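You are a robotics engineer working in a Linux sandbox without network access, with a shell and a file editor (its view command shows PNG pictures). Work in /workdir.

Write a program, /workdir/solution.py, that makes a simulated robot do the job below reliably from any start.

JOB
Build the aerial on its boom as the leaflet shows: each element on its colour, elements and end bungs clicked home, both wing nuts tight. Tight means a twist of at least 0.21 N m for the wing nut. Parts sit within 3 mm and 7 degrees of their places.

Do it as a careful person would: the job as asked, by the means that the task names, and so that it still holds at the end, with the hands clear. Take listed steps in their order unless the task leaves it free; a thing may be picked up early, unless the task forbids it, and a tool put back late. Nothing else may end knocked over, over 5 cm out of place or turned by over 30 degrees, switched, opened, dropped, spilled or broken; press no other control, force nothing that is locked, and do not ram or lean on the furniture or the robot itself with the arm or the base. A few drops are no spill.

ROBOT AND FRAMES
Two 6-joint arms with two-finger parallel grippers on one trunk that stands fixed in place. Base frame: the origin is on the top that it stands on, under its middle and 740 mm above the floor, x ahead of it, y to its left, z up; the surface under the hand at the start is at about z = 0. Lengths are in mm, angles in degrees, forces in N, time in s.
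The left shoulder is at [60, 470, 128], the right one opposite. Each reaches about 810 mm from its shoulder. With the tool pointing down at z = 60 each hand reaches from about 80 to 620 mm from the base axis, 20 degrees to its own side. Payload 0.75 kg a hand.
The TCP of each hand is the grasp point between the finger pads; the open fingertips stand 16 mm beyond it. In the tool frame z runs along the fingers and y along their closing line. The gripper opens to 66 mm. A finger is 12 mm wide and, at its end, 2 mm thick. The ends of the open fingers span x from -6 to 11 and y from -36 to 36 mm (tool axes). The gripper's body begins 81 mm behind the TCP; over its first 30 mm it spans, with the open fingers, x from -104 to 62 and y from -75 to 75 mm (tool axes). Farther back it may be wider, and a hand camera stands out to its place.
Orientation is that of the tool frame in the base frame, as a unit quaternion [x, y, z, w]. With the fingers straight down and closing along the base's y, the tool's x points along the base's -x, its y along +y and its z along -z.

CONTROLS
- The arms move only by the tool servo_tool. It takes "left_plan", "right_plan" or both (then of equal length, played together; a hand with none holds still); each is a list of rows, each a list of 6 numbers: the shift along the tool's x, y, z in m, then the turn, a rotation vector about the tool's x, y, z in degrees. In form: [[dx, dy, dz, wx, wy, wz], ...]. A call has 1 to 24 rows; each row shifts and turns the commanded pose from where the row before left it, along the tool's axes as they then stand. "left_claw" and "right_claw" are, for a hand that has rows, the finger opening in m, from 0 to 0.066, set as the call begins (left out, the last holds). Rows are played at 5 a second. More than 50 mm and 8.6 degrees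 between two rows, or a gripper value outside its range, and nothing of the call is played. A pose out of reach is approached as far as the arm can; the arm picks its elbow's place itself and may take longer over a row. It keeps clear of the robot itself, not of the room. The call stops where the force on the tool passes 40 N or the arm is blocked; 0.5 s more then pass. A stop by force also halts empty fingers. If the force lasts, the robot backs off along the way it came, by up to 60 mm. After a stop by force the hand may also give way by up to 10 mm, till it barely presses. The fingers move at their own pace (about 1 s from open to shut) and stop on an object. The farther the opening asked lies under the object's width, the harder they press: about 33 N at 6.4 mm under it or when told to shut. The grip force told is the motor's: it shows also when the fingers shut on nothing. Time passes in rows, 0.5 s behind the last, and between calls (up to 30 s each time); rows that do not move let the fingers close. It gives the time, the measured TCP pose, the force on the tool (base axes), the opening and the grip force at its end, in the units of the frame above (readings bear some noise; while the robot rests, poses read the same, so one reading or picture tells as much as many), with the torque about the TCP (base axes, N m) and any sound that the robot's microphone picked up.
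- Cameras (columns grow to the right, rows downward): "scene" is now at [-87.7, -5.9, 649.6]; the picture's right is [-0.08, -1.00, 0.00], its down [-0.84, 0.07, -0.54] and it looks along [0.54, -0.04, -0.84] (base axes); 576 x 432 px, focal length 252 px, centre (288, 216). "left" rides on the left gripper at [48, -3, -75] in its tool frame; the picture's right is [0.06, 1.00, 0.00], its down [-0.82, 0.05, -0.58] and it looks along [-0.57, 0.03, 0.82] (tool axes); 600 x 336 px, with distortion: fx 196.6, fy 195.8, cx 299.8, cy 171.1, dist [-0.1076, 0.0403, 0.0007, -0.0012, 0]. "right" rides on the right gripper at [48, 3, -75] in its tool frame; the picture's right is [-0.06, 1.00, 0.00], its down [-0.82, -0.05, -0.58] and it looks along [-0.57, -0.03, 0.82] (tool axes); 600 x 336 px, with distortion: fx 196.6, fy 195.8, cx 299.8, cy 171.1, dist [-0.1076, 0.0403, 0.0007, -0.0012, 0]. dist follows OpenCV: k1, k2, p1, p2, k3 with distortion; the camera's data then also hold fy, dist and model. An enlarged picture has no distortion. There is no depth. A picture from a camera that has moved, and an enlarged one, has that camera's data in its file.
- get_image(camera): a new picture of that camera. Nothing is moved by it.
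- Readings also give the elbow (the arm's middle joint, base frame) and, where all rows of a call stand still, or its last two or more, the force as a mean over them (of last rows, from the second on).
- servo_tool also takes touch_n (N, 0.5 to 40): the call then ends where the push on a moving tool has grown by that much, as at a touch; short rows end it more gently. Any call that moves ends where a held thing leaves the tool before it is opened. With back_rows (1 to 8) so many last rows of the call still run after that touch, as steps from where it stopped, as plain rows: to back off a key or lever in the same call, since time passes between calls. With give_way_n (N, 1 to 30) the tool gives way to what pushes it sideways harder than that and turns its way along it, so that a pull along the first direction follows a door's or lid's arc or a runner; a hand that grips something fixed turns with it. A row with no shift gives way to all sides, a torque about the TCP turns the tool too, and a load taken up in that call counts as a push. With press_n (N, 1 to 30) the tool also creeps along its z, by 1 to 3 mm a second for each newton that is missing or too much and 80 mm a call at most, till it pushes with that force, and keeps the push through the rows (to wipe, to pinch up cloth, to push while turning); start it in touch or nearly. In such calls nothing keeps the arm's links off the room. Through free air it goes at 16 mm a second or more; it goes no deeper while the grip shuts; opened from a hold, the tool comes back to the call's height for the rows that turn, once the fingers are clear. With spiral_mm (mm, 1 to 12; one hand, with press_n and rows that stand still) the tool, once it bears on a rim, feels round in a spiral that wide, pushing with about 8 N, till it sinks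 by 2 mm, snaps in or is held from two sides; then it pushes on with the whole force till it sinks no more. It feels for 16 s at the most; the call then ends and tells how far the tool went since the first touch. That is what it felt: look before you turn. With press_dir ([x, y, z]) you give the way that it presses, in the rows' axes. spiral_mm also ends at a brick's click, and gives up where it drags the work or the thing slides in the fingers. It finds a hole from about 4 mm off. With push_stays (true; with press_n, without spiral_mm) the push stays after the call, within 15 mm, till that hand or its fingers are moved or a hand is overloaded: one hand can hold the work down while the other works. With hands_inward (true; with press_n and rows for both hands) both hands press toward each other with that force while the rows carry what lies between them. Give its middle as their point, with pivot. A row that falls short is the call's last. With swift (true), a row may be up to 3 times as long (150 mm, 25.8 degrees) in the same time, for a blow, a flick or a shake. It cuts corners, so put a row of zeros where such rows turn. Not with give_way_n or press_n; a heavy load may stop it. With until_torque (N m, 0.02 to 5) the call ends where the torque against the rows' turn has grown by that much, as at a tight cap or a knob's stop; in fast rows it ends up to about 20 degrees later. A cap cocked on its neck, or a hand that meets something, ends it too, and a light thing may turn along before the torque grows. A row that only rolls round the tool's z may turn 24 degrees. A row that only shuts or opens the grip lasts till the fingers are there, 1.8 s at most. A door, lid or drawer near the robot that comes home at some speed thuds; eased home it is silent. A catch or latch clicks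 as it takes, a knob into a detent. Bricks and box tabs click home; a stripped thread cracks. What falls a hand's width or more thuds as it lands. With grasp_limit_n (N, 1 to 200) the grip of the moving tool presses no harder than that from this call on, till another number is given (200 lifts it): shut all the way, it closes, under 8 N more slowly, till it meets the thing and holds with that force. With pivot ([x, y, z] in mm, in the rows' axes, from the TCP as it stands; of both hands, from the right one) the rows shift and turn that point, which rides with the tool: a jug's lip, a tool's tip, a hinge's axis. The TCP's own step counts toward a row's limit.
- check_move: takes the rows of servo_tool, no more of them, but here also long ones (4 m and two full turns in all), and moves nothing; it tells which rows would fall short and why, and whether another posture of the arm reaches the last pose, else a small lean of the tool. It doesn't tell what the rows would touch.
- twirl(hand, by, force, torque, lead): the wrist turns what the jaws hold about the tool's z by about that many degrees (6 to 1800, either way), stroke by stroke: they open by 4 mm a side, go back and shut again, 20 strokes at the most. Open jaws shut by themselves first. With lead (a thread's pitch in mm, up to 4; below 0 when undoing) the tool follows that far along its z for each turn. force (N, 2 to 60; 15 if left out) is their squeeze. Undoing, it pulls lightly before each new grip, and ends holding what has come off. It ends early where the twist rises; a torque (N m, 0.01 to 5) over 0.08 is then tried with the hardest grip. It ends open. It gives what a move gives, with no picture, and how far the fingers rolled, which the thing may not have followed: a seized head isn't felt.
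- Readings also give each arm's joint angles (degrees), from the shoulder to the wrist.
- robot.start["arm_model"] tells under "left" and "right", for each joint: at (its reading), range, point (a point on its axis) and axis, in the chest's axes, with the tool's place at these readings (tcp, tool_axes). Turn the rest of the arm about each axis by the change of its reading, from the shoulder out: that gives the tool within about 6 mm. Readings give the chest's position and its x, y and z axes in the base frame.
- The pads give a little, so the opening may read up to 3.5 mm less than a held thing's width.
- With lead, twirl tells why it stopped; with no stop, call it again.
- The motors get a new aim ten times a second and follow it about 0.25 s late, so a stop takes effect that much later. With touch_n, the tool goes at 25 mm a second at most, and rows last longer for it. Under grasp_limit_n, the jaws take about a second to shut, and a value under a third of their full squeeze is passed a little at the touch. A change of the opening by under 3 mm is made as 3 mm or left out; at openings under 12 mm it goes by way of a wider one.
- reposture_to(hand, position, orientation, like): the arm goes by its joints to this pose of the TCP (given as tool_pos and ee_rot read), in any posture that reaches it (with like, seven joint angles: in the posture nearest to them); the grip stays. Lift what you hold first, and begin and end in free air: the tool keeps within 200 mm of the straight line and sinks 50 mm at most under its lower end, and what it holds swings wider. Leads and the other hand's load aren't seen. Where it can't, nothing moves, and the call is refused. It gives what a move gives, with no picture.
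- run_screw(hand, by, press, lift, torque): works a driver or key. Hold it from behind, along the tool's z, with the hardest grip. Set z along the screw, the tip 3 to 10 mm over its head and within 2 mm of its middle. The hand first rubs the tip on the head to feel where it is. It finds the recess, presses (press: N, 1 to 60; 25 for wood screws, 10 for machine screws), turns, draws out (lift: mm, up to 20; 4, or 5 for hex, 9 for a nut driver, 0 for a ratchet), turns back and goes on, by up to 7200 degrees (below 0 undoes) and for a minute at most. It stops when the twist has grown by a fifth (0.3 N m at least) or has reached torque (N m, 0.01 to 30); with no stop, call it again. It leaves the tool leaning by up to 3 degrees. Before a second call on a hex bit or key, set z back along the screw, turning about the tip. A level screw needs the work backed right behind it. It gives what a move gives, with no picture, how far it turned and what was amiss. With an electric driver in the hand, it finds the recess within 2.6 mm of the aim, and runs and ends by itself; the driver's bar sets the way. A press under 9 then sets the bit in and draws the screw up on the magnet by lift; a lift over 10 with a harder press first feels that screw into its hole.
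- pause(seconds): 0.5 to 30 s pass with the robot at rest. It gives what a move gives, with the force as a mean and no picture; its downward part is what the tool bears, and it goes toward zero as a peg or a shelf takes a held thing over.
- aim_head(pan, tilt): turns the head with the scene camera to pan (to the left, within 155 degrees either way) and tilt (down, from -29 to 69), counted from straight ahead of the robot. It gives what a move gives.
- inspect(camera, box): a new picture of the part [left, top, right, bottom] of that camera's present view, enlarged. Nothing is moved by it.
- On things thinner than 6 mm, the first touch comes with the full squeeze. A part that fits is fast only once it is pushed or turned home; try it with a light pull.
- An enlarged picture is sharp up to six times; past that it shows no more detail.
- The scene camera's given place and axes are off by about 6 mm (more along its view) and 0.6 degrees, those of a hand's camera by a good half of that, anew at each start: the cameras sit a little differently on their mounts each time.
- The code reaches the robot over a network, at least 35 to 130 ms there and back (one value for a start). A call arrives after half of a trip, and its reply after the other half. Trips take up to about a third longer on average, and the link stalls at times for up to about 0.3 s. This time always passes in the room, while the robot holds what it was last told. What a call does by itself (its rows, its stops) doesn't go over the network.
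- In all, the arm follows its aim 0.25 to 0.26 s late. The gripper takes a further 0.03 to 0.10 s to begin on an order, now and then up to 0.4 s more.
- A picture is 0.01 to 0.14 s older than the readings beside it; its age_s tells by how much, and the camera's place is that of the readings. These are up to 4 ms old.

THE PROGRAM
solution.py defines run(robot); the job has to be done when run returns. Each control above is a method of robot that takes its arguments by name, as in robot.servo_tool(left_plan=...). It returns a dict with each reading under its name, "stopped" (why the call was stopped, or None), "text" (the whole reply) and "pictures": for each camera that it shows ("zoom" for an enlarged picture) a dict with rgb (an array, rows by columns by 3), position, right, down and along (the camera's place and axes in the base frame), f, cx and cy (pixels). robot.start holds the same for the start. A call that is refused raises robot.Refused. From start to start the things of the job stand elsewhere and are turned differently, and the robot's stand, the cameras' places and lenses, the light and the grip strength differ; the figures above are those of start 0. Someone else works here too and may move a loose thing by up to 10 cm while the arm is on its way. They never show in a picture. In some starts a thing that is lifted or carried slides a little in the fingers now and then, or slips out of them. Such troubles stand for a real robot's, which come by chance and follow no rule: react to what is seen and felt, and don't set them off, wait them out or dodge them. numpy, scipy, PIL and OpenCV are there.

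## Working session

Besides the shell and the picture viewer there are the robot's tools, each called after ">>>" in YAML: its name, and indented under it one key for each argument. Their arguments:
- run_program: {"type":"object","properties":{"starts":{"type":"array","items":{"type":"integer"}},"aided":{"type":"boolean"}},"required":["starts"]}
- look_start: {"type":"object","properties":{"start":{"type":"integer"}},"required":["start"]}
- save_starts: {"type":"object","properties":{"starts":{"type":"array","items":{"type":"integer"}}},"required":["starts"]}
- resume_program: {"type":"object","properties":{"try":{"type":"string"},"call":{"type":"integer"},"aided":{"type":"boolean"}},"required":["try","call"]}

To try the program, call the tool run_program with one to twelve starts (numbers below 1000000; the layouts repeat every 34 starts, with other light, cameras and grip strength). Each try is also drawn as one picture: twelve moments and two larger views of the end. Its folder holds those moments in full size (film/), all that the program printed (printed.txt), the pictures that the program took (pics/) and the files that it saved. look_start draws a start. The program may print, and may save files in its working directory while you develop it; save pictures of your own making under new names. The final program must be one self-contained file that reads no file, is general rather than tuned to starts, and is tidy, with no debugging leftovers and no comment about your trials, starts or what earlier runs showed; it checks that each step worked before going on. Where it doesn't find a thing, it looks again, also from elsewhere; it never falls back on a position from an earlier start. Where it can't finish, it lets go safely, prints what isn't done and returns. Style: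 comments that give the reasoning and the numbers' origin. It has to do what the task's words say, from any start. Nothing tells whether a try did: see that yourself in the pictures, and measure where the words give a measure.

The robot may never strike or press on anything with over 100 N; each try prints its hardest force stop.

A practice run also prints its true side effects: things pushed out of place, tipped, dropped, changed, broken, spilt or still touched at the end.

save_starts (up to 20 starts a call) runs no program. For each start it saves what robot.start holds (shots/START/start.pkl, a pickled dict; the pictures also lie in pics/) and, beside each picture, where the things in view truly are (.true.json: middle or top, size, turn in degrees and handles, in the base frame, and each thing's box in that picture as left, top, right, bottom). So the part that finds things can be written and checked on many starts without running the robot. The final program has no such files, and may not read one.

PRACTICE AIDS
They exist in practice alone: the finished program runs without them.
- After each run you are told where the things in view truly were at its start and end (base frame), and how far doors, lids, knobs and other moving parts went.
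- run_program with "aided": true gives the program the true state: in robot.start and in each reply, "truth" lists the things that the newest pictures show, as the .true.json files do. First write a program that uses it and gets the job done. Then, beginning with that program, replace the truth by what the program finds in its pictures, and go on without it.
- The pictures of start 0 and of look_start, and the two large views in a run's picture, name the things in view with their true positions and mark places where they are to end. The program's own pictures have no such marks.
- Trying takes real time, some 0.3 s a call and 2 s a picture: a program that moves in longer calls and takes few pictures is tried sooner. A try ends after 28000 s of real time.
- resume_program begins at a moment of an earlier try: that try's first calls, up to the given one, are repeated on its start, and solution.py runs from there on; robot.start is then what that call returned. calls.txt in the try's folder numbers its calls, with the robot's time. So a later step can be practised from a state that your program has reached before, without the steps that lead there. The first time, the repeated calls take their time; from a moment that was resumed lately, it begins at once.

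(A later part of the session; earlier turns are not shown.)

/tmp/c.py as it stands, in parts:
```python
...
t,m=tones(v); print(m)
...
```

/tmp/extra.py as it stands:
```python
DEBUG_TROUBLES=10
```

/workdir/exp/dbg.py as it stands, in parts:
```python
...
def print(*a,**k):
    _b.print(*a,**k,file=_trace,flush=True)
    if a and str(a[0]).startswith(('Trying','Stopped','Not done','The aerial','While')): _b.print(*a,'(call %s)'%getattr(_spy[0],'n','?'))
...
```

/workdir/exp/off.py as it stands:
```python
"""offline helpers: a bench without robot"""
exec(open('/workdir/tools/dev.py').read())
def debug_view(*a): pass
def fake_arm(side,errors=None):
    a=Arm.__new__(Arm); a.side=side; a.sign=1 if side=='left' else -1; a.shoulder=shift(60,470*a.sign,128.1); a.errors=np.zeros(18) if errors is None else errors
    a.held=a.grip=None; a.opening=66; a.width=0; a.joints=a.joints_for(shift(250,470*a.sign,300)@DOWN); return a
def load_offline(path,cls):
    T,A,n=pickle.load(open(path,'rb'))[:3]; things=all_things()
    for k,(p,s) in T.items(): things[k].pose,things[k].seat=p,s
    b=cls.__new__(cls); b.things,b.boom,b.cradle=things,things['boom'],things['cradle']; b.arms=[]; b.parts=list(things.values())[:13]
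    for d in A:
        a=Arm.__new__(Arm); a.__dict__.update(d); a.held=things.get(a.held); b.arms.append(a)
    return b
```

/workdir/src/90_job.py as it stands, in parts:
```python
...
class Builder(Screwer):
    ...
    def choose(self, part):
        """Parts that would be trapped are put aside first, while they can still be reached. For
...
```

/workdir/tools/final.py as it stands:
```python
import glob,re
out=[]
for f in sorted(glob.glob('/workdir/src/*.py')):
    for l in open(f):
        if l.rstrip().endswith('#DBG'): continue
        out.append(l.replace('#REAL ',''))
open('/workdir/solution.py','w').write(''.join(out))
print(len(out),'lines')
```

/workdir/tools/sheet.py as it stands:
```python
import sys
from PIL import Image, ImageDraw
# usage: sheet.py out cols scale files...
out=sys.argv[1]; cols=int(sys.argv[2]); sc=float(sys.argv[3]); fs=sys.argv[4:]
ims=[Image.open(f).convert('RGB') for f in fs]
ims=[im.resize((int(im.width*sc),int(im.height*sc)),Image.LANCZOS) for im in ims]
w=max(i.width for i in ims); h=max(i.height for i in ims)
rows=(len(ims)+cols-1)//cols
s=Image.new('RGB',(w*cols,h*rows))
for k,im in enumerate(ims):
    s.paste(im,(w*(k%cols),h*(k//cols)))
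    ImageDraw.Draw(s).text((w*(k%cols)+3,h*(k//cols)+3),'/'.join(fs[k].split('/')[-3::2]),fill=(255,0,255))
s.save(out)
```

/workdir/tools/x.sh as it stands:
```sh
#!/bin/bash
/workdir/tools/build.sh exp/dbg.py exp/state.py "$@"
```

```bash
cd /workdir && cat exp/p2.py; ls shots | wc -l; ls shots | tr '\n' ' '
```

```text
"""dry run of the job's planning on surveyed layouts"""
exec(open('/workdir/exp/off.py').read())
Builder.look_closely=lambda s,p:None
def dry(st,verbose=True):
    P=pickle.load(open(f'/workdir/exp/sv{st}.pkl','rb')); b=Builder.__new__(Builder); b.things=all_things(); b.arms=[fake_arm(s) for s in('left','right')]
    b.parts=[t for t in b.things.values() if t.home]; b.boom,b.cradle=b.things['boom'],b.things['cradle']
    for k,p in P.items(): b.things[k].pose=p
    out=[]; T=time.time(); n=0
    for part in b.parts:
        if part.pose is None: part.seat=part.home.seats[0]; b.slide_boom(0); continue
        for it in range(12):
            t=time.time()
            try: moved,m=b.choose(part)
            except Trouble as e: pickle.dump({k:(t.pose,t.seat) for k,t in b.things.items()},open('/tmp/fail%d_%s.pkl'%(st,part.name.replace(' ','_')),'wb')); out.append('FAIL %s'%e); part.seat=part.home.seats[0]; b.slide_boom(0); break
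            n+=1; arm=m.arm; note=''
            moved.pose=m.taken; tool=m.taken@m.hold.tool; arm.opening=66; arm.joints=arm.joints_for(shift(250,470*arm.sign,300)@DOWN)
            if b.way_to(arm,tool@shift(z=-LOOK_BACK),opening=0) is None:
                arm.opening=m.hold.width+PLAY
                if b.way_to(arm,tool@shift(z=-LOOK_BACK)) is None: note+='!noway'
            ob=b.obstacles(moved); w=m.drag or ob.way_out(arm,tool,m.hold.width,ob.ways_out(moved)); arm.held,arm.grip,arm.opening=moved,inv(m.hold.tool),m.hold.width
            if leeway(arm.joints_for(w[-1]@tool))<-4: note+='!liftreach'
            arm.joints=arm.joints_for(w[-1]@tool)
            if m.put is None:
                seat=b.seat_for(arm,part,arm.grip,b.things.values()); goal=b.stations(part,seat,arm.grip)[0]
            else: goal=raised(m.put,45)@inv(arm.grip)
            if '!lift' not in note and b.way_to(arm,goal) is None: note+='!nocarry'
            arm.held=None
            out.append('%s:%s%d%s%s%s%s'%(moved.name.replace('first ','1').replace('second ','2')[:3],arm.side[0],[h is m.hold for h in moved.kind.holds].index(True),'f'*(m.hold.use=='free'),'~'*bool(np.hypot(*(w[-1]@tool-tool)[:2,3])>1 or w[-1][0,0]<.99)+'D'*(m.hold.use=='drag'),'*' if m.put is None else '>(%d,%d)'%tuple(m.put[:2,3]),note)+('[%.0fs]'%(time.time()-t) if time.time()-t>8 else ''))
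            if m.put is None: part.seat=seat; b.slide_boom(0); break
            moved.pose=m.put
        else: out.append('LOOP'); part.seat=part.home.seats[0]; b.slide_boom(0)
    print(st,n,'moves %.0fs'%(time.time()-T),' '.join(out),flush=True)
if __name__=='__main__':
    for st in map(int,sys.argv[1:]): dry(st)
28
0 1 10 11 110 12 122 13 139 14 141 15 16 17 18 19 2 22 29 3 30 33 4 5 6 7 8 9 
```

```bash
cd /workdir && cat > /tmp/p139d.py <<'E'
exec(open('/workdir/exp/off.py').read())
import time
np.set_printoptions(precision=1,suppress=True,linewidth=200)
Builder.look_closely=lambda s,p:print('  look closely',p.name)
b=load_offline(sys.argv[1],Builder)
for it in range(5):
    t=time.time(); moved,m=b.choose(b.parts[0])
    print(moved.name,m.arm.side,m.hold.use,[h is m.hold for h in moved.kind.holds].index(True),moved.middle,None if m.put is None else m.put[:3,3],round(time.time()-t,1),flush=True)
    if m.put is None: break
    moved.pose=m.put
E
(python3 /tmp/p139d.py runs/070_start139/state185.pkl > /tmp/a.txt 2>&1 &  python3 /tmp/p139d.py runs/070_start139/state123.pkl > /tmp/b.txt 2>&1; wait); cat /tmp/a.txt /tmp/b.txt
```

```text
  look closely second nut
block left mount 0 [170.5   8.8   7.5] [170. 160.   0.] 3.5
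second nut right drag 69 [349.8 -32.8   6.8] [303.2 -18.2   8.8] 1.8
second nut right move 32 [312.2 -19.1   8.8] [170.   49.    6.8] 4.4
first bung left move 10 [271.5 132.7  12.1] [270.5 -26.1   8.5] 1.7
first bung right mount 0 [260.  -20.    8.5] None 1.4
  look closely second nut
block left mount 0 [230.3 -48.2   8.4] [170. 160.   0.] 4.3
second nut right drag 69 [349.8 -32.8   6.8] [303.2 -18.2   8.8] 1.7
second nut right move 32 [312.2 -19.1   8.8] [170.   49.    6.8] 4.0
first bung left move 10 [271.5 132.7  12.1] [270.5 -26.1   8.5] 1.7
first bung right mount 0 [260.  -20.    8.5] None 1.4
```

```bash
cd /workdir && python3 tools/final.py && python3 tools/lint.py; awk 'length>100' solution.py; tools/x.sh /tmp/extra.py; wc -l solution.py
```

```text
2681 lines
undefined set()
unused globals []
unread attrs set()
2792 solution.py
2792 solution.py
```

>>> run_program:
  starts: [33,139,141]

```text
start 33: the program ran to its end; ended at 1426 s after 806 calls; force stops 0; side effects: none; picture: runs/073_start33/film.png
truly, at the start (base frame, mm): loop dipole middle [436.0, 93.0, 9.0], turned 60.0 degrees; brass matching block middle [516.0, -107.0, 9.0], turned 149.0 degrees; orange rain cover middle [233.0, -172.0, 11.0], turned -156.0 degrees; three-rod reflector middle [323.0, 350.0, 42.0], turned 0.0 degrees; red element middle [277.0, -391.0, 9.0], turned -89.0 degrees; yellow element middle [388.0, -548.0, 9.0], turned -142.0 degrees; green element middle [437.0, -120.0, 9.0], turned -157.0 degrees; blue element middle [215.0, -513.0, 9.0], turned 167.0 degrees; white element middle [118.0, -214.0, 9.0], turned -170.0 degrees; wing nut middle [469.0, -296.0, 7.0], turned -144.0 degrees; wing nut middle [469.0, -249.0, 7.0], turned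 21.0 degrees; black end bung middle [269.0, -109.0, 12.0], turned -99.0 degrees; black end bung middle [307.0, -10.0, 12.0], turned -66.0 degrees; aerial boom middle [378.0, -110.0, 56.0], turned -90.0 degrees; leaflet middle [676.0, -102.0, 133.0], turned -93.0 degrees
truly, at the end (base frame, mm): loop dipole middle [436.0, 93.0, 9.0], turned 60.0 degrees; brass matching block middle [516.0, -107.0, 9.0], turned 149.0 degrees; orange rain cover middle [233.0, -172.0, 11.0], turned -156.0 degrees; three-rod reflector middle [323.0, 350.0, 42.0], turned 0.0 degrees; red element middle [378.0, -108.0, 48.0], turned -90.0 degrees; yellow element middle [378.0, -155.0, 48.0], turned -90.0 degrees; green element middle [378.0, -202.0, 48.0], turned -90.0 degrees; blue element middle [378.0, -249.0, 48.0], turned 90.0 degrees; white element middle [379.0, -296.0, 48.0], turned 90.0 degrees; wing nut middle [469.0, -296.0, 7.0], turned -144.0 degrees; wing nut middle [469.0, -249.0, 7.0], turned 21.0 degrees; black end bung middle [379.0, -350.0, 37.0], turned 0.0 degrees; black end bung middle [378.0, 134.0, 37.0], turned -180.0 degrees; tool block middle [368.0, 770.0, 35.0], turned 0.0 degrees
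Trying again: the dipole is caught in the cradle (call 687)
Trying again: no hand can get at the dipole (call 700)
Trying again: the dipole is caught in the cradle (call 713)
Trying again: no hand can get at the dipole (call 726)
Trying again: the dipole is caught in the cradle (call 739)
Trying again: no hand can get at the dipole (call 752)
Trying again: the dipole is caught in the cradle (call 765)
Trying again: no hand can get at the dipole (call 778)
Trying again: the dipole is caught in the cradle (call 791)
Trying again: no hand can get at the dipole (call 804)
Stopped: the dipole can't be fitted (call 804)
Not done: dipole, block, cover, reflector, first nut, second nut (call 806)

start 139: the program ran to its end; ended at 2831 s after 1643 calls; force stops 0; side effects: none; picture: runs/073_start139/film.png
truly, at the start (base frame, mm): 
truly, at the end (base frame, mm): loop dipole middle [378.0, 9.0, 45.0], turned -91.0 degrees; orange rain cover middle [377.0, 9.0, 60.0], turned -92.0 degrees; three-rod reflector middle [378.0, 107.0, 78.0], turned -90.0 degrees; red element middle [378.0, -59.0, 48.0], turned -90.0 degrees; yellow element middle [378.0, -106.0, 48.0], turned -90.0 degrees; green element middle [377.0, -153.0, 48.0], turned -90.0 degrees; blue element middle [377.0, -200.0, 48.0], turned 90.0 degrees; white element middle [377.0, -247.0, 48.0], turned 90.0 degrees; wing nut middle [378.0, 9.0, 80.0], turned 35.0 degrees; wing nut middle [378.0, 124.0, 57.0], turned 38.0 degrees; black end bung middle [378.0, 184.0, 37.0], turned 180.0 degrees; black end bung middle [377.0, -302.0, 37.0], turned 0.0 degrees
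The aerial is built. (call 1643)

start 141: the program ran to its end; ended at 2761 s after 1563 calls; force stops 0; side effects: none; picture: runs/073_start141/film.png
truly, at the start (base frame, mm): 
truly, at the end (base frame, mm): loop dipole middle [378.0, 61.0, 45.0], turned 90.0 degrees; brass matching block middle [379.0, 61.0, 57.0], turned 90.0 degrees; orange rain cover middle [378.0, 61.0, 60.0], turned -90.0 degrees; three-rod reflector middle [378.0, 159.0, 78.0], turned -90.0 degrees; red element middle [378.0, -7.0, 48.0], turned 90.0 degrees; yellow element middle [378.0, -54.0, 48.0], turned 90.0 degrees; green element middle [378.0, -101.0, 48.0], turned 90.0 degrees; blue element middle [378.0, -148.0, 48.0], turned -90.0 degrees; white element middle [378.0, -195.0, 48.0], turned 90.0 degrees; wing nut middle [378.0, 176.0, 57.0], turned 41.0 degrees; wing nut middle [378.0, 61.0, 80.0], turned 60.0 degrees; black end bung middle [378.0, 235.0, 37.0], turned 0.0 degrees; black end bung middle [378.0, -249.0, 37.0], turned 180.0 degrees
Trying again: the second bung is not where it was (call 332)
The aerial is built. (call 1563)
```

```bash
cd /workdir
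cp -r src /tmp/src_073; cat exp/e80.py; ls -d runs/07*; for d in runs/071* runs/072*; do echo == $d; cat $d/printed.txt | head -60; cat $d/trace.txt 2>/dev/null | head -70; done; grep -h "match" runs/073_*/trace.txt
```

```text
def run(robot):
    robot=Spy(robot); b=load_state(robot,RESUME); d=b.things['dipole']; arm=b.arms[0]
    P=_b.print
    def truth():
        r=robot.get_image(camera='scene'); tr=r.get('truth') or []; tr=tr['things'] if isinstance(tr,dict) else tr
        return [(t['centre'],t['yaw'],t.get('tilt')) for t in tr if 'dipole' in t['name']]
    hold=d.kind.holds[6]
    pose=d.pose if (d.pose@hold.tool)[0,0]*0+leeway(arm.joints_for(d.pose@hold.tool))>5 else d.pose@turn(z=180)
    b.take(Move(arm,hold,pose,None),d)
    P('taken',d.pose[:3,3],truth())
    n=d.pose[:3,0]*np.sign(d.pose[1,0]); n[2]=0
    t0=arm.pose
    for k in range(1,21):
        goal=shift(*2*k*n)@t0
        try: arm.move(goal,2.0)
        except Trouble as e: P(e); break
        P(k,gap(t0,arm.pose),arm.force,arm.reply['left_torque'],arm.opening,truth() if k%2==0 else '')
        if np.linalg.norm(arm.force)>30: break
    b.check_grip(arm)
    arm.relieve(); arm.open_to(58); P(truth()); arm.draw_back(45); P(truth()); b.spot(arm,d,25)
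runs/070_start139
runs/070_start141
runs/070_start33
runs/072_start33
runs/073_start139
runs/073_start141
runs/073_start33
== runs/071*
== runs/072_start33
taken [434.8   93.39  -0.49] [([436.0, 94.0, 10.0], 61.0, 1)]
1 [0.04 0.53 0.7  0.29 0.15 0.06] [-3.4  2.1 -0.7] [-0.08, -0.08, 0.02] 42.9 
2 [ 0.46  0.43  0.53 -0.21  0.43  0.04] [-2.8 -0.2 -0.4] [0.0, -0.04, 0.06] 42.9 [([437.0, 94.0, 10.0], 61.0, 1)]
3 [ 0.75  0.31  0.05 -0.24  0.32  0.02] [-5.1 -2.9  0.8] [-0.13, -0.2, 0.21] 42.9 
4 [ 0.85  0.31  0.05 -0.24  0.32  0.03] [-1.7 -9.6 -0.1] [-0.07, -0.08, 0.34] 42.9 [([437.0, 94.0, 10.0], 61.0, 1)]
5 [ 0.83  0.44 -0.01 -0.31  0.46  0.03] [ -1.9 -14.6  -0.1] [-0.27, -0.2, 0.55] 42.9 
6 [ 0.84  0.63  0.98 -0.32  0.82  0.08] [ -4.9 -20.   -0.2] [-0.27, -0.23, 0.73] 42.9 [([437.0, 94.0, 11.0], 62.0, 1)]
7 [ 0.89  0.83  1.   -0.87  0.15  0.1 ] [ -3.9 -27.5   0.2] [-0.34, -0.24, 0.92] 43.2 
8 [ 0.99  0.86  1.17 -0.84  0.26  0.  ] [ -0.6 -33.3  -6.4] [-0.45, -0.34, 1.13] 43.2 [([437.0, 95.0, 11.0], 62.0, 2)]
[([436.0, 94.0, 9.0], 60.0, 1)]
[([436.0, 94.0, 9.0], 60.0, 1)]
[v1]  spot dipole 0.75 [-0.84  1.75 -0.57 -0.02  0.95 -0.29]
[v2]  spot dipole 0.77 [-0.03 -0.04  0.08 -0.12  0.44  0.04]
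  closed 42.9 44 [-0.34  0.94 -0.67 -0.1   0.25  0.14]
[v3]  grip dipole 0.75 [-1.35 -0.12 -1.31  0.26 -2.05 -2.6 ] 43.2
[v4]  spot dipole 0.71 [-0.28  0.67  0.22 -0.36  0.47  0.6 ]
  match [ 47.84  -2.82 -74.49  -0.55   0.72  -0.55] [ 0.06 -0.11  0.03 -0.18 -0.1   0.11 -0.14  0.02 -0.11  0.19 -0.17  0.23  0.06  0.36 -0.05  0.1   0.02 -0.16 -0.09 -0.03 -0.05]
  match [ 47.98   2.82 -74.81   0.88  -0.41   0.32] [ 0.1   0.12  0.24 -0.   -0.36  0.03  0.21 -0.09  0.03 -0.09  0.07 -0.02 -0.01 -0.09 -0.07  0.05  0.03 -0.13 -0.26  0.31 -0.08]
  match [ 48.03  -2.88 -74.73   0.9   -0.41  -0.32] [-0.16  0.06 -0.06  0.08 -0.1  -0.09 -0.03  0.12 -0.07  0.15 -0.1   0.09  0.02  0.11  0.06  0.06 -0.01 -0.   -0.13 -0.09  0.08]
  match [ 45.95   2.74 -72.    -1.25  -0.02   0.21] [ 0.17 -0.18 -0.    0.24  0.09 -0.19 -0.12  0.01 -0.08 -0.    0.18  0.06  0.    0.06  0.06 -0.15  0.08  0.07 -0.14 -0.24  0.08]
  match [ 48.03  -2.89 -74.72  -0.28  -0.85  -0.26] [-0.14 -0.28 -0.13  0.33 -0.09  0.21  0.03  0.06 -0.09  0.07  0.05  0.02 -0.06  0.39 -0.09 -0.26 -0.12  0.02  0.03 -0.    0.06]
  match [ 47.89   2.88 -74.56  -0.1    1.16   0.04] [ 0.24 -0.19 -0.01 -0.02  0.19 -0.18  0.12  0.24  0.04 -0.11 -0.1   0.23 -0.19  0.11 -0.01  0.23 -0.13  0.13 -0.26 -0.12 -0.2 ]
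cat: 'runs/071*/printed.txt': No such file or directory
```

```bash
cd /workdir && cat src/85_nuts.py src/20_shape.py
```

```text
# ---------------------------------------------------------------------------------------------
# Wing nuts: the fingertips, one each side of the boss, push the wings round like a fork
# ---------------------------------------------------------------------------------------------

FORK = 19.0             # the opening: 2.7 mm clear of the boss on each side
STROKE = 160.0          # the wrist rolls from this far one way to as far the other
CLEAR = 27.0            # drawn back this far, the fingertips pass 11 mm over the wings
# The twist grows by 0.006 N m a degree once the nut is down. A reading holds 0.03 N m of the
# wrist's friction and 0.04 of noise, so nearly twice the 0.21 that is asked leaves no doubt.
SNUG, TIGHT = 0.12, 0.40


class Fork:
    """A hand that rolls about the axis of its last joint, round a nut on its stud. The other
    joints stay at rest meanwhile, so their friction holds the hand in place.

    Beside the reflector's upright there is no room for that unless the hand leans away."""

    def __init__(self, arm, nut, lean):
        self.arm, self.nut, self.axis = arm, nut, turn(*lean) @ DOWN
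        # The lowest corner of a fingertip, 13.6 mm out, stays 2.5 mm over the nut's foot.
        self.depth = 11 - 2.5 - 13.6 * np.sin(np.radians(np.linalg.norm(lean))) - FINGERTIPS[2]
        self.axis = self.axis @ turn(z=-arm.joints_for(self.pose(0))[5])

    def pose(self, roll, back=0.0):
        """`roll` is the wrist's angle. The hand's axis crosses the nut's at the wings' middle."""
        return (shift(*carry(self.nut.pose, 11 * Z)) @ self.axis @ turn(z=roll)
                @ shift(z=self.depth - back) @ nudge(np.eye(4), self.arm.errors[12:]))

    def fits(self, obstacles):
        return all(obstacles.arm_clear(self.arm, self.pose(roll, back), FORK + 5, 2)
                   for roll in np.linspace(-STROKE, STROKE, 17) for back in (0, CLEAR))

    def entry(self):
        """The first roll at which the fingers come down midway between the wings, 40 degrees
        before they meet them."""
        wings = (inv(self.pose(0)) @ self.nut.pose)[:2, 0]
        return (np.degrees(np.arctan2(wings[1], wings[0])) + STROKE) % 180 - STROKE

    def roll_to(self, end, step, **options):
        """Gives why it was stopped, if it was."""
        angle = end - self.arm.joints[5]
        count = int(abs(angle) / step) + 1
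        stopped = self.arm.play([STILL[:5] + [float(angle / count)]] * count + [STILL], **options)
        if stopped and "force" in stopped:
            raise Trouble(stopped)
        return stopped or ""

    def come_down(self, tool, inward):
        """The shift `inward` is made last, when the fingers are round the boss."""
        arm, over = self.arm, tool @ shift(z=-18)
        self.roll_to(arm.joints_for(tool)[5], 23.0, opening=FORK)
        arm.move(over, 6.0)
        arm.settle(over, 1.0, 3.0)
        arm.move(tool @ shift(z=-3), 6.0)
        arm.move(shift(*inward) @ tool, 6.0)
        arm.settle(shift(*inward) @ tool, 1.0, 1.0)

    def spin(self, inward):
        """One stroke with the fingers apart; True if the nut has come down."""
        self.come_down(self.pose(self.entry()), inward)
        return "torque" in self.roll_to(STROKE, 8.0, until_torque=SNUG)

    def twist(self):
        """About the tool's z it is the last joint's own torque, free of the others' friction."""
        readings = [self.arm.robot.pause(seconds=0.5)[self.arm.side + "_torque"] for _ in range(3)]
        return abs(self.arm.read[:3, 2] @ np.mean(readings, 0))

    def squeeze(self, inward):
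        """One stroke with the fingers shut on the boss, since apart they ride up over the wings
        at 0.3 N m. Gives the twist that was reached, or None if the grip failed.

        The hand now turns about the nut's own axis. Left to itself it would wander enough to lift
        the boom out of its cradle, so it bears down till 4 N of that show in the readings. About
        1 N of it stays till the fingers are open."""
        def turned(angle):
            return axis @ turn(z=-angle) @ inv(axis) @ halfway

        arm, axis, twist, weight = self.arm, shift(*carry(self.nut.pose, 5 * Z)), None, 4
        halfway = self.pose(self.entry() + 50, -1.5) @ shift(-FINGERTIPS[0])
        self.come_down(turned(-30), 0 * Z)
        arm.open_to(0)
        print('   squeezed', arm.opening, gap(turned(-30), arm.pose), arm.force) #DBG
        for angle in (-30, -20, *range(-12, 49, 6)):
            if arm.reply["stopped"] or not 10.5 < arm.opening < 15:     # the boss is 13.6 mm thick
                twist = None
                break
            arm.push(shift(*inward) @ turned(angle), -weight * Z)
            twist, weight = self.twist(), np.clip(weight + (4 - arm.force[2]) / 3, 3, 14)
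            print('   twist', angle, round(twist, 2), arm.opening, arm.force, gap(shift(*inward) @ turned(angle), arm.pose), round(weight, 1)) #DBG
            if twist > TIGHT:
                break
        arm.push(arm.pose, (3 - weight) * Z)
        arm.open_to(FORK + 4)
        ease(arm)
        return twist

    def withdraw(self):
        """Comes off the wings first, lest they lift the boom by their friction, and makes sure of
        its height, lest a finger undo the nut as the wrist rolls back."""
        arm = self.arm
        self.roll_to(arm.joints[5] - 20, 10.0)
        clear = self.pose(arm.joints[5], CLEAR)
        arm.move(clear, 8.0)
        arm.settle(clear, 3.0, 2.5)


class Screwer(Fitter):

    def fork_for(self, nut):
        """The most upright fork that has room, by the arm that is less stretched if it can."""
        nut.pose = self.boom.pose @ nut.seat
        obstacles = self.obstacles(nut, self.boom, above=nut.pose[2, 3] + 4)
        over = shift(*nut.middle + CLEAR * Z) @ DOWN
        arms = sorted(self.arms, key=lambda arm: -np.nan_to_num(arm.joints_for(over)[2]))
        for lean, arm, bearing in itertools.product((0, 12, 16, 20, 25), arms, (0, 30, -30, 180)):
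            about = (self.boom.pose @ turn(z=bearing))[:3, 1]
            fork = Fork(arm, nut, -lean * about)
            if np.isfinite(fork.axis).all() and fork.fits(obstacles):
                print('  fork', arm.side, lean, bearing) #DBG
                return fork
        raise Trouble("no hand has room to turn the %s" % nut.name)

    def see_nut(self, arm, nut):
        """A nut on its stud shows how its wings stand, and where the boom has slid to. It runs
        down from 6 to 12 mm under the tip. The boom can roll 9 degrees in its cradle."""
        for _ in range(2):
            place = shift(nut.seat[0, 3], 0, nut.home.tip - 9 - BOOM_AXIS)
            view = arm.picture_of(carry(nut.pose, box(56, 56, (-5, 25))))
            self.hide_behind(view, arm, nut, self.boom)
            fits = []
            for roll in (0, 9, -9):
                guesses = [self.boom.pose @ shift(z=BOOM_AXIS) @ turn(x=roll) @ place @ turn(z=yaw)
                           for yaw in range(0, 180, 12)]
                fits.append(locate([view], nut.shape, guesses, 8, (3, 3, 2, 1, 1, 8), keep=6))
                if fits[-1].support > 0.6:
                    break
            fit = best(fits)
            debug_view(view, [(nut.shape, fit.pose)], 'nut %.2f' % fit.support); print('  nut', np.array([f.support for f in fits]), carry(inv(self.boom.pose), fit.pose[:3, 3]), 'yaw %.0f' % np.degrees(np.arctan2(fit.pose[1, 0], fit.pose[0, 0])), fit.pose[:2, 2]) #DBG
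            if fit.support > SEEN:
                self.slide_boom((inv(self.boom.pose) @ fit.pose)[0, 3] - nut.seat[0, 3])
                nut.pose = fit.pose
                return
            arm.draw_back(20)
        nut.lose()
        raise Trouble("the %s is not on its stud" % nut.name)

    def tighten(self, nut):
        """Half a turn a stroke; a nut has about six turns to go. Each stroke also draws the loose
        boom toward the middle of its play, or it would wander off. If the boom is left rolled
        over against the posts, up to two more squeezes right it."""
        fork = self.fork_for(nut)
        arm, snug, tight = fork.arm, False, 0
        self.call_on(arm)
        self.travel(arm, fork.pose(0, 45), opening=FORK + 4)
        arm.move(fork.pose(0, CLEAR), 8.0)
        for _ in range(28):
            self.see_nut(arm, nut)
            seen = inv(self.boom.pose) @ nut.pose
            if tight > 2 or tight and abs(seen[1, 2]) < np.sin(np.radians(4)):
                return
            inward = (self.way_to_middle(7.5) / 5
                      - np.clip(carry(seen, 8 * Z)[1], -6, 6) * self.boom.pose[:3, 1])
            if snug:
                twist = fork.squeeze(inward)
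                if twist is not None:
                    snug, tight = twist > SNUG, tight + (twist > TIGHT)
            else:
                snug = fork.spin(inward)
                print('  stroke', arm.joints[5].round(), snug, inward, gap(shift(*inward) @ fork.pose(arm.joints[5]), arm.pose)) #DBG
            fork.withdraw()
        if not tight:
            raise Trouble("the %s does not come tight" % nut.name)

# ---------------------------------------------------------------------------------------------
# Shapes: unions of convex solids, for drawing edges and for finding collisions
# ---------------------------------------------------------------------------------------------

def box(xs, ys, zs, rounding=0.0):
    """Corners of a box, each side given as (from, to) or as a width about zero."""
    spans = [np.sort(s) if np.ndim(s) else np.array([-s / 2, s / 2]) for s in (xs, ys, zs)]
    corners = np.array(list(itertools.product(*spans)), float)
    if not rounding:
        return corners
    fan = np.array([d for d in itertools.product(range(3), repeat=3) if max(d) == 2], float)
    fan = fan[(fan == 0).any(1)]
    fan = np.unique(fan / np.linalg.norm(fan, axis=1)[:, None], axis=0)
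    out = np.sign(corners - corners.mean(0))
    return np.vstack([c + rounding * s * (fan - 1) for c, s in zip(corners, out)])


def ring(centre, axis, radius, count=16):
    axis = np.asarray(axis, float) / np.linalg.norm(axis)
    u = np.cross(axis, np.eye(3)[np.argmin(abs(axis))])
    u /= np.linalg.norm(u)
    angle = np.linspace(0, 2 * np.pi, count, endpoint=False)[:, None]
    return np.asarray(centre) + radius * (np.cos(angle) * u + np.sin(angle) * np.cross(axis, u))


def rod(start, end, radius, count=16):
    axis = np.subtract(end, start)
    return np.vstack([ring(start, axis, radius, count), ring(end, axis, radius, count)])


def plate(outline, axis, span):
    """An outline in the two other axes, drawn out along `axis`."""
    return np.vstack([np.insert(np.array(outline, float), axis, s, axis=1) for s in span])


class Shape:
    """Solids are (corner points, paint); marks are closed outlines drawn on a face."""

    def __init__(self, solids, marks=()):
        self.solids = [np.asarray(points, float) for points, _ in solids]
        self.paints, self.marks = [paint for _, paint in solids], marks
        ends, normals, planes, glossy, first = [], [], [], [], 0
        for points, paint in zip(self.solids, self.paints):
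            hull = ConvexHull(points)
            planes.append(np.unique(hull.equations.round(5), axis=0))
            for face, (corners, others) in enumerate(zip(hull.simplices, hull.neighbors)):
                for k, other in enumerate(others):
                    pair = hull.equations[[face, other], :3]
                    if face < other and pair[0] @ pair[1] < 0.9999:
                        ends.append(first + np.delete(corners, k))
                        normals.append(pair)
                        glossy.append(paint == "rod")
            first += len(points)
        self.solid_edges = len(ends)
        for outline, normal in marks:
            count = len(outline)
            ends += [first + np.array([k, (k + 1) % count]) for k in range(count)]
            normals += [[normal, normal]] * count
            first += count
        self.corners = np.vstack(self.solids + [outline for outline, _ in marks])
        self.ends, self.normals = np.array(ends), np.array(normals, float)
        # Facets that meet at under 32 degrees stand for a curved face and show no edge.
        self.sharp = (self.normals[:, 0] * self.normals[:, 1]).sum(1) < 0.85
        self.sharp[self.solid_edges:] = True
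        self.glossy = np.r_[glossy, np.zeros(len(ends) - len(glossy), bool)]
        self.planes = np.vstack(planes)
        self.starts = np.cumsum([0] + [len(p) for p in planes[:-1]])
        self.low, self.high = self.corners.min(0), self.corners.max(0)
        self.middle = (self.low + self.high) / 2
        self.radius = np.linalg.norm(self.high - self.middle)

    def hides(self, points, eye, margin=-0.15):
        """Which points (own frame) lie behind the shape, grown by `margin`, seen from `eye`."""
        here = points @ self.planes[:, :3].T + self.planes[:, 3] - margin
        there = self.planes[:, :3] @ eye + self.planes[:, 3] - margin
        with np.errstate(divide="ignore", invalid="ignore"):
            crossing = here / (here - there)
        enter = np.where(here > 0, np.where(there > 0, 2.0, crossing), 0.0)
        leave = np.where((here <= 0) & (there > 0), crossing, 1.0)
        return (np.maximum.reduceat(enter, self.starts, 1)
                < np.minimum.reduceat(leave, self.starts, 1)).any(1)

    def distance(self, points):
        """A lower bound of each point's distance from the shape; below zero inside."""
        above = points @ self.planes[:, :3].T + self.planes[:, 3]
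        return np.maximum.reduceat(above, self.starts, 1).min(1)

    def cloud(self, spacing):
        """Points over the whole surface, about `spacing` apart."""
        points = []
        for solid in self.solids:
            for a, b, c in solid[ConvexHull(solid).simplices]:
                count = int(np.linalg.norm([b - a, c - b, a - c], axis=1).max() / spacing) + 2
                u, v = np.array(np.triu_indices(count + 1))[..., None] / count
                points.append(a + v * (b - a) + u * (c - b))
        points = np.vstack(points)
        return points[np.unique((points / spacing).round(), axis=0, return_index=True)[1]]

    def edge_points(self, eye, spacing):
        """Points along the outlines and creases that face `eye`: (edge number, share of it)."""
        a, b = self.corners[self.ends].transpose(1, 0, 2)
        facing = np.einsum("ijk,ik->ij", self.normals, eye - a) > 0
        shown = np.flatnonzero((facing[:, 0] != facing[:, 1]) | (facing[:, 0] & self.sharp))
        sight = (a[shown] + b[shown]) / 2 - eye
        length = np.linalg.norm(np.cross(b[shown] - a[shown], sight), axis=1)
        reach = np.r_[0, np.cumsum(length / np.linalg.norm(sight, axis=1))]
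        along = np.arange(spacing / 2, reach[-1], spacing)
        k = np.searchsorted(reach, along) - 1
        return shown[k], (along - reach[k]) / (reach[k + 1] - reach[k])


def joined(pieces):
    """One shape out of several, each given with its pose."""
    return Shape([(carry(pose, solid), paint) for shape, pose in pieces
                  for solid, paint in zip(shape.solids, shape.paints)],
                 [(carry(pose, outline), pose[:3, :3] @ normal) for shape, pose in pieces
                  for outline, normal in shape.marks])
```

```bash
cd /workdir && cat src/40_view.py; grep -n "MOVE\|Trying" runs/073_start139/trace.txt | head -12; sed -n 30,50p runs/073_start139/trace.txt | cut -c1-200
```

```text
# ---------------------------------------------------------------------------------------------
# Seeing: a shape's pose is found by laying its edges on the edges in a picture
# ---------------------------------------------------------------------------------------------

class View:
    """An enlarged picture (these have no distortion) with its camera."""

    def __init__(self, picture, blockers=()):
        self.rgb = np.asarray(picture["rgb"])
        self.size = np.array(self.rgb.shape[1::-1])
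        self.focal = np.array([picture["f"], picture.get("fy", picture["f"])])
        self.centre = np.array([picture["cx"], picture["cy"]]) - 0.5    # in array indices
        axes = np.column_stack([picture[k] for k in ("right", "down", "along")])
        self.frame = shift(*picture["position"])
        self.frame[:3, :3] = Rotation.from_matrix(axes).as_matrix()
        self.blockers = list(blockers)          # (shape, pose, margin) of what may be in the way
        self.slopes, self.masks = {}, None      # worked out when first needed

    @property
    def eye(self):
        return self.frame[:3, 3]

    def project(self, points):
        local = (np.asarray(points, float) - self.eye) @ self.frame[:3, :3]
        return self.centre + self.focal * local[..., :2] / np.maximum(local[..., 2:], 1e-3)

    def rays(self, pixels):
        flat = (np.asarray(pixels, float) - self.centre) / self.focal
        return np.concatenate([flat, np.ones_like(flat[..., :1])], -1) @ self.frame[:3, :3].T

    def on_plane(self, pixels, height):
        rays = self.rays(pixels)
        return self.eye + rays * (height - self.eye[2]) / np.minimum(rays[..., 2:], -1e-3)

    def scale(self, point):
        """Pixels to the mm at a point."""
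        return self.focal[0] / max((point - self.eye) @ self.frame[:3, 2], 10.0)

    def shows(self, points, border=3):
        pixels = self.project(points)
        seen = ((pixels > border) & (pixels < self.size - 1 - border)).all(1)
        for shape, pose, margin in self.blockers:
            back = inv(pose)
            seen[seen] = ~shape.hides(carry(back, points[seen]), carry(back, self.eye), margin)
        return seen

    def slope(self, blur):
        """Gradients along the columns and rows: three of colour, and one of brownness.

        Those of colour are taken over the local brightness, so edges on black parts count too."""
        if blur not in self.slopes:
            image = cv2.GaussianBlur(self.rgb.astype(np.float32), (0, 0), blur)
            grey = cv2.transform(image, np.full((1, 3), 1 / 3))
            level = cv2.GaussianBlur(grey, (0, 0), 3 * blur) + 25
            # Shadows change the grey level alone, so the two colour differences weigh more.
            mixed = cv2.transform(image,
                                  np.array([[.33, .33, .33], [1.2, -1.2, 0], [.7, .7, -1.4]]))
            layers = cv2.merge([mixed, (image[..., 0] - image[..., 2]) / (grey + 25)])
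            gain = cv2.merge([1 / level] * 3 + [np.ones_like(level)])
            self.slopes[blur] = [cv2.Sobel(layers, cv2.CV_32F, *d, scale=blur / 8) * gain
                                 for d in ((1, 0), (0, 1))]
        return self.slopes[blur]


def framing(lens, camera, points, widest=1.0):
    """The box for the closest picture that takes in these points, five times enlarged at most."""
    local = carry(inv(camera), points)
    flat = local[:, :2] / np.maximum(local[:, 2:], 20)
    squares = np.minimum((flat ** 2).sum(1, keepdims=True), 2.0)
    k1, k2 = lens.get("dist", (0, 0))[:2]
    flat = flat * (1 + k1 * squares + k2 * squares ** 2)
    size = np.array(lens["rgb"].shape[1::-1])
    pixels = np.clip(flat * lens["f"] + (lens["cx"], lens["cy"]), 0, size)
    half = size / 2 * np.clip((np.ptp(pixels, axis=0) / size).max(), 1 / 5, widest)
    centre = np.clip((pixels.min(0) + pixels.max(0)) / 2, half, size - half)
    return [int(round(edge)) for edge in np.r_[centre - half, centre + half]]


class Outline:
    """The points of a shape's edges that a view should show, with their normals in the picture."""

    def __init__(self, view, shape, pose, spacing=4.0, limit=600):
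        eye = carry(inv(pose), view.eye)
        distance = max(np.linalg.norm(np.clip(eye, shape.low, shape.high) - eye), 40.0)
        edge, share = shape.edge_points(eye, spacing * distance / view.focal[0])
        a, b = shape.corners[shape.ends[edge]].transpose(1, 0, 2)
        points = a + share[:, None] * (b - a)
        keep = np.flatnonzero(view.shows(carry(pose, points)))
        stride = len(keep) // (2 * limit) + 1
        keep = keep[::stride]
        keep = keep[~shape.hides(points[keep], eye)]
        self.view, self.shape, self.pose = view, shape, pose
        self.points, self.glossy = points[keep], shape.glossy[edge[keep]]
        self.pixels = view.project(carry(pose, self.points))
        run = (b - a)[keep] / np.linalg.norm((b - a)[keep], axis=1)[:, None]
        tangent = view.project(carry(pose, self.points + 0.1 * run)) - self.pixels
        self.normals = (tangent[:, ::-1] * [1, -1]
                        / (np.linalg.norm(tangent, axis=1)[:, None] + 1e-9))
        # Edges that fall together in the picture, as those of a face seen edge on, count as one.
        crowd = cKDTree(self.pixels).query_ball_point(self.pixels, spacing / 2, return_length=True)
        self.counts, self.stride = 1 / crowd, stride

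    def __len__(self):
        return len(self.points)

    def sureness(self):
        """How surely each point shows. A crease may lie between two faces that are lit alike,
        and from close by a rod mirrors the table out to its outline."""
        view, back = self.view, inv(self.pose)
        beside = np.vstack([self.pixels + 2 * side * self.normals for side in SIDES])
        covered = self.shape.hides(carry(back, view.eye + 2000 * view.rays(beside)),
                                   carry(back, view.eye), 0.0)
        scale = view.scale(carry(self.pose, self.points.mean(0)))
        return (self.stride * self.counts * np.where(covered.reshape(2, -1).all(0), 0.4, 1.0)
                * np.where(self.glossy, min(1.0, scale ** -1.5), 1.0))

    def contrast(self, pixels, blur):
        """How strong an edge runs the way of each point's own, at a row of pixels for each point.

        Also how far to trust it: a rod's highlights look like edges, but its true outline is
        told from them by the change from brown to grey."""
        u, v = (np.ascontiguousarray(pixels[..., k], np.float32) for k in (0, 1))
        du, dv = (cv2.remap(g, u, v, cv2.INTER_LINEAR) for g in self.view.slope(blur))
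        nu, nv = (self.normals[:, k, None, None].astype(np.float32) for k in (0, 1))
        across, along = du * nu + dv * nv, du * nv - dv * nu
        across, along, brown = (np.sqrt(np.einsum("ijk,ijk->ij", g, g))
                                for g in (across[..., :3], along[..., :3], across[..., 3:]))
        trust = np.where(self.glossy[:, None], 0.15 + 0.85 * edge_weight(1.5 * brown), 1.0)
        return np.maximum(across - 1.5 * along, 0), trust

    def edges_near(self, reach, blur):
        """For each point the four strongest edges on its normal: their offsets and weights."""
        steps = np.arange(-reach - 1, reach + 2)
        line = self.pixels[:, None] + steps[:, None] * self.normals[:, None]
        profile, trust = self.contrast(line, blur)
        left, middle, right = profile[:, :-2], profile[:, 1:-1], profile[:, 2:]
        peaks = np.where((middle >= left) & (middle > right), middle, 0)
        offsets = steps[1:-1] + 0.5 * (left - right) / np.minimum(left - 2 * middle + right, -1e-6)
        weights = edge_weight(peaks) * trust[:, 1:-1]
        strongest = np.argsort(-weights, 1)[:, :4]
        return (np.take_along_axis(offsets, strongest, 1).clip(-reach, reach),
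                np.take_along_axis(weights, strongest, 1))


def edge_weight(contrast):
    """0 for the grain of a picture (under 0.01), near 1 for any real border (over 0.06)."""
    return contrast ** 2 / (contrast ** 2 + 0.03 ** 2)


# `support` is the share of the shape's visible edges that the pictures bear out. `evidence` is
# their length beyond what chance gives, so it doesn't favour a pose that hides the shape. `weight`
# is what the pictures alone tell of the pose of its middle, as an inverse covariance.
Fit = collections.namedtuple("Fit", "pose support evidence weight")
CHANCE = 0.3


def best(fits):
    return max(fits, key=lambda fit: fit.evidence)


def beats(fit, other, margin):
    return fit.evidence > other.evidence + margin * abs(other.evidence)


def refine(views, shape, pose, prior, spread, reaches=(10, 5, 3)):
    """Least squares on the edges, held to `prior` by `spread`: six deviations or a covariance."""
    pivot = shift(*shape.middle)
    stiffness = np.linalg.inv(spread if np.ndim(spread) == 2 else np.diag(np.square(spread)))
    for reach in reaches:
        lines = [o for o in (Outline(v, shape, pose) for v in views) if len(o)]
        if sum(map(len, lines)) < 12:
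            return Fit(pose, 0.0, -99.0, np.zeros((6, 6)))
        found = [o.edges_near(reach, 1.0 if reach < 8 else 1.5) for o in lines]
        for width in np.geomspace(reach / 2, max(reach / 5, 0.7), 5):
            middle = pose @ pivot
            normal, pull = stiffness.copy(), stiffness @ gap(middle, prior @ pivot)
            votes = []
            for o, (offsets, weights) in zip(lines, found):
                points = carry(pose, o.points)
                moved = ((o.view.project(points) - o.pixels) * o.normals).sum(1)
                misses = offsets - moved[:, None]
                fits = weights * np.exp(-0.5 * (misses / width) ** 2)
                pick = np.arange(len(o)), fits.argmax(1)
                local = (points - o.view.eye) @ o.view.frame[:3, :3]
                sideways = o.normals * o.view.focal / local[:, 2:]
                inward = -(sideways * local[:, :2]).sum(1) / local[:, 2]
                by_shift = np.column_stack([sideways, inward]) @ o.view.frame[:3, :3].T
                rates = np.hstack([by_shift,
                                   np.radians(np.cross(points - middle[:3, 3], by_shift))])
                # Neighbouring points err together: about ten of them count as one measurement.
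                weighed = rates.T * fits[pick] * o.counts / (10 * width ** 2)
                normal += weighed @ rates
                pull += weighed @ misses[pick]
                votes.append((weights * np.exp(-0.5 * (misses / 1.2) ** 2)).max(1))
            pose = nudge(middle, np.linalg.solve(normal, pull)) @ inv(pivot)
    votes, sureness = np.concatenate(votes), np.concatenate([o.sureness() for o in lines])
    return Fit(pose, np.average(votes, weights=sureness), (votes - CHANCE) @ sureness,
               normal - stiffness)


def slide(view, shape, pose, reach, count=1):
    """Moves a pose across the view to where its edges fit best, by up to `reach` mm (one number,
    or one for the columns and one for the rows).

    Gives up to `count` such places as (score, pose): parallel edges make for near ties."""
    outline = Outline(view, shape, pose, limit=150)
    if len(outline) < 8:
        return [(0.0, pose)]
    scale = view.scale(carry(pose, shape.middle))
    stride = max(2.0, np.max(reach) * scale / 22)
    lines = [np.arange(-n, n + 1) * stride for n in np.ceil(np.ones(2) * reach * scale / stride)]
    steps = np.stack(np.meshgrid(*lines), -1).reshape(-1, 2)
    blur = 1.5 if stride < 3 else 2.5 if stride < 6 else 4.0
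    contrast, trust = outline.contrast(outline.pixels[:, None] + steps, blur)
    score = np.average(edge_weight(contrast / 2) * trust, 0, outline.counts).astype(np.float32)
    highest_near = cv2.dilate(score.reshape(len(lines[1]), -1), np.ones((7, 7))).ravel()
    peaks = np.flatnonzero(score >= highest_near)
    return [(score[k], shift(*view.frame[:3, :2] @ steps[k] / scale) @ pose)
            for k in peaks[np.argsort(-score[peaks])][:count]]


def locate(views, shape, guesses, reach, spread, keep=4, restarts=3):
    """The best fit from any of the guessed poses, each up to `reach` mm off.

    `spread` gives the deviations that are left after sliding, or is a function of the pose."""
    view, middle = views[0], shift(*shape.middle)
    close = view.scale(carry(guesses[0], shape.middle)) > 3

    def best_of(poses, reaches):
        return best(refine(views, shape, pose, pose, spread(pose) if callable(spread) else spread,
                           reaches) for pose in poses)

    slid = [found for guess in guesses for found in slide(view, shape, guess, reach, 3)]
    fit = best_of([pose for _, pose in sorted(slid, key=lambda found: -found[0])[:keep]],
                  (16, 8, 4, 3) if close else (7, 5, 3, 2))
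    # An edge may have caught on its neighbour; the true pose then lies a few mm to one side.
    for _ in range(restarts):
        level = min(guesses, key=lambda guess: apart(guess, fit.pose)[1]).copy() @ middle
        level[:3, 3] = carry(fit.pose, shape.middle)
        steps = ring((0, 0, 0), view.frame[:3, 2], 3.0, 6)
        other = best_of([shift(*step) @ fit.pose for step in steps] + [level @ inv(middle)],
                        (8, 4, 3) if close else (5, 3, 2))
        if not beats(other, fit, 0.03):
            break
        fit = other
    return fit

34:MOVE 116 block right 0 mount [ 460. -162.    8.] [230. -50.]
43:MOVE 144 second nut left 22 drag [350. -33.   7.] [303. -17.]
55:MOVE 169 second nut right 29 drag [352. -35.   6.] [213.  13.]
64:MOVE 196 second nut right 29 drag [353. -33.   6.] [213.  15.]
72:MOVE 226 second nut left 12 free [224.  15.   8.] [175. 152.]
81:MOVE 253 first bung right 11 move [ 282. -136.   12.] [ 260. -128.]
90:MOVE 281 first bung right 0 mount [ 261. -139.    9.] mount
118:MOVE 340 reflector left 0 mount [365. 262.  42.] [486. 288.]
127:MOVE 368 second bung left 10 move [271. 131.  12.] [260. 118.]
136:MOVE 396 second bung left 5 mount [260. 129.   9.] mount
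164:MOVE 452 red element right 11 move [ 304. -490.    9.] [ 320. -470.]
173:MOVE 481 red element right 0 mount [ 321. -472.   13.] mount
[v28][v29][v30][v31][v32][v33][v34]calib left [-0.46 -0.27 -0.37  0.43  0.7   1.89  0.17  3.31  1.52  0.05  0.74 -0.    1.75 -0.3  -0.15 -0.1  -0.67  0.02] [array([ 1.4,  1.3,  2.6,  0.7,  0.4, -0.2])
  match [ 47.98   2.82 -74.81   0.88  -0.41   0.32] [ 0.1   0.12  0.24 -0.   -0.36  0.03  0.21 -0.09  0.03 -0.09  0.07 -0.02 -0.01 -0.09 -0.07  0.05  0.03 -0.13 -0.26  0.31 -0.08]
[v35][v36][v37][v38][v39][v40][v41]calib right [ -1.23  -0.78   0.07   2.16  -2.35   3.84 -16.68   2.14   2.5   -0.18   0.84  -0.01   1.65   0.09   0.43  -0.08  -0.28   0.04] [array([-0.2,  0.3,  0.4,
[v42]  slide 0.81 [ 0.09 -0.13 -0.04  0.   -0.    0.01] 0.0
MOVE 116 block right 0 mount [ 460. -162.    8.] [230. -50.]
[v43]  spot block 0.92 [-0.81  0.18 -0.61 -0.07 -0.1  -0.35]
[v44]  spot block 0.89 [ 0.09 -0.19  0.2   0.08  0.28 -0.12]
  closed 25.3 26 [ 0.25 -0.97 -0.22 -0.16 -0.08 -0.08]
[v45]  grip block 0.91 [ 0.34 -0.05 -0.44 -0.06 -0.77  0.08] 25.3
[v46]  grip block 0.9 [-0.02  0.    0.06  0.08  0.11  0.02] 25.3
[v47]  spot block 0.92 [0.07 1.76 0.04 0.13 0.32 0.53]
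STATE 135 wall 279 cpu 62 sim 268
[v48]  slide 0.81 [ 0.09 -0.12 -0.04  0.   -0.    0.01] 0.0
MOVE 144 second nut left 22 drag [350. -33.   7.] [303. -17.]
[v49]  spot second nut 0.79 [-1.95 -0.74  0.35 -0.18 -0.43  0.43]
[v50]  spot second nut 0.8 [-0.07  0.28  0.03  0.1   0.07  0.07]
  closed 29.0 33 [ 0.95 -0.07  1.05 -0.14  0.17 -0.1 ]
  dragged [ 4.57  0.24 -3.34  0.27 -0.46  0.26] 29.0 None
[v51]  spot second nut 0.42 [ 1.28 -9.26 12.16 13.37 10.01 89.21]
STATE 157 wall 313 cpu 68 sim 307
[v52]  slide 0.8 [ 0.09 -0.11 -0.04  0.   -0.    0.01] 0.0
```

```bash
cd /workdir && sed -n 49,80p runs/073_start139/trace.txt | cut -c1-200; python3 tools/sheet.py /tmp/s.png 3 0.5 runs/073_start139/v0{49,50,51,53,54,55,56,57,58}.jpg
```

```text
STATE 157 wall 313 cpu 68 sim 307
[v52]  slide 0.8 [ 0.09 -0.11 -0.04  0.   -0.    0.01] 0.0
  gone second nut
[v53]  search second nut [347. -33.] 0.6 0.55
[v54]  search second nut [  -9. -725.] 0.25 0.0
[v55]  search second nut [ -78. -711.] 0.05 0.0
MOVE 169 second nut right 29 drag [352. -35.   6.] [213.  13.]
[v56]  spot second nut 0.61 [ 0.22 -0.46  1.13  3.84 -3.4   1.21]
[v57]  spot second nut 0.77 [-0.22  0.   -0.27 -0.52 -0.64 -0.07]
  closed 28.5 33 [-0.32  0.34  1.27  0.16 -0.07  0.26]
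  dragged [ 1.38 -0.51 -2.54 -0.36 -0.11 -0.17] 30.1 None
[v58]  spot second nut 0.0 [ -10.66   22.9    -5.92   -0.72 -119.17   59.95]
STATE 186 wall 366 cpu 76 sim 366
[v59]  slide 0.8 [ 0.1  -0.12 -0.04  0.   -0.    0.01] 0.0
[v60]  search second nut [346. -34.] 0.6 0.57
MOVE 196 second nut right 29 drag [353. -33.   6.] [213.  15.]
[v61]  spot second nut 0.67 [ 0.21 -0.21  0.93 -0.32  0.41 -0.51]
[v62]  spot second nut 0.68 [ 0.15 -0.16  0.39  0.31  0.4   0.09]
  closed 31.7 33 [-0.41 -0.34 -0.96 -0.14  0.24 -0.17]
  dragged [ 2.78  0.92 -1.22 -0.53 -0.48 -0.07] 31.5 None
[v63]  spot second nut 0.69 [ 0.09 -0.01  0.74  0.62  0.07 -0.32]
STATE 217 wall 421 cpu 80 sim 428
[v64]  slide 0.8 [ 0.09 -0.12 -0.04  0.   -0.    0.01] 0.0
MOVE 226 second nut left 12 free [224.  15.   8.] [175. 152.]
[v65]  spot second nut 0.64 [-0.16  0.09  0.48 -0.84  0.12  0.09]
[v66]  spot second nut 0.75 [-0.05  0.08 -0.44 -0.15 -0.11  0.08]
  closed 8.5 9.6 [-0.4  -1.08 -0.45 -0.15 -0.04  0.02]
[v67]  grip second nut 0.74 [ 1.32  0.22 -0.17  0.54 -0.14 -0.37] 8.5
[v68]  grip second nut 0.65 [ 0.21  0.02 -0.63 -0.42 -0.26 -0.14] 8.5
[v69]  spot second nut 0.67 [ 0.99 -0.28  2.21  0.14 -0.34  0.58]
STATE 245 wall 479 cpu 84 sim 477
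[v70]  slide 0.8 [ 0.08 -0.13 -0.04  0.   -0.    0.01] 0.0
```

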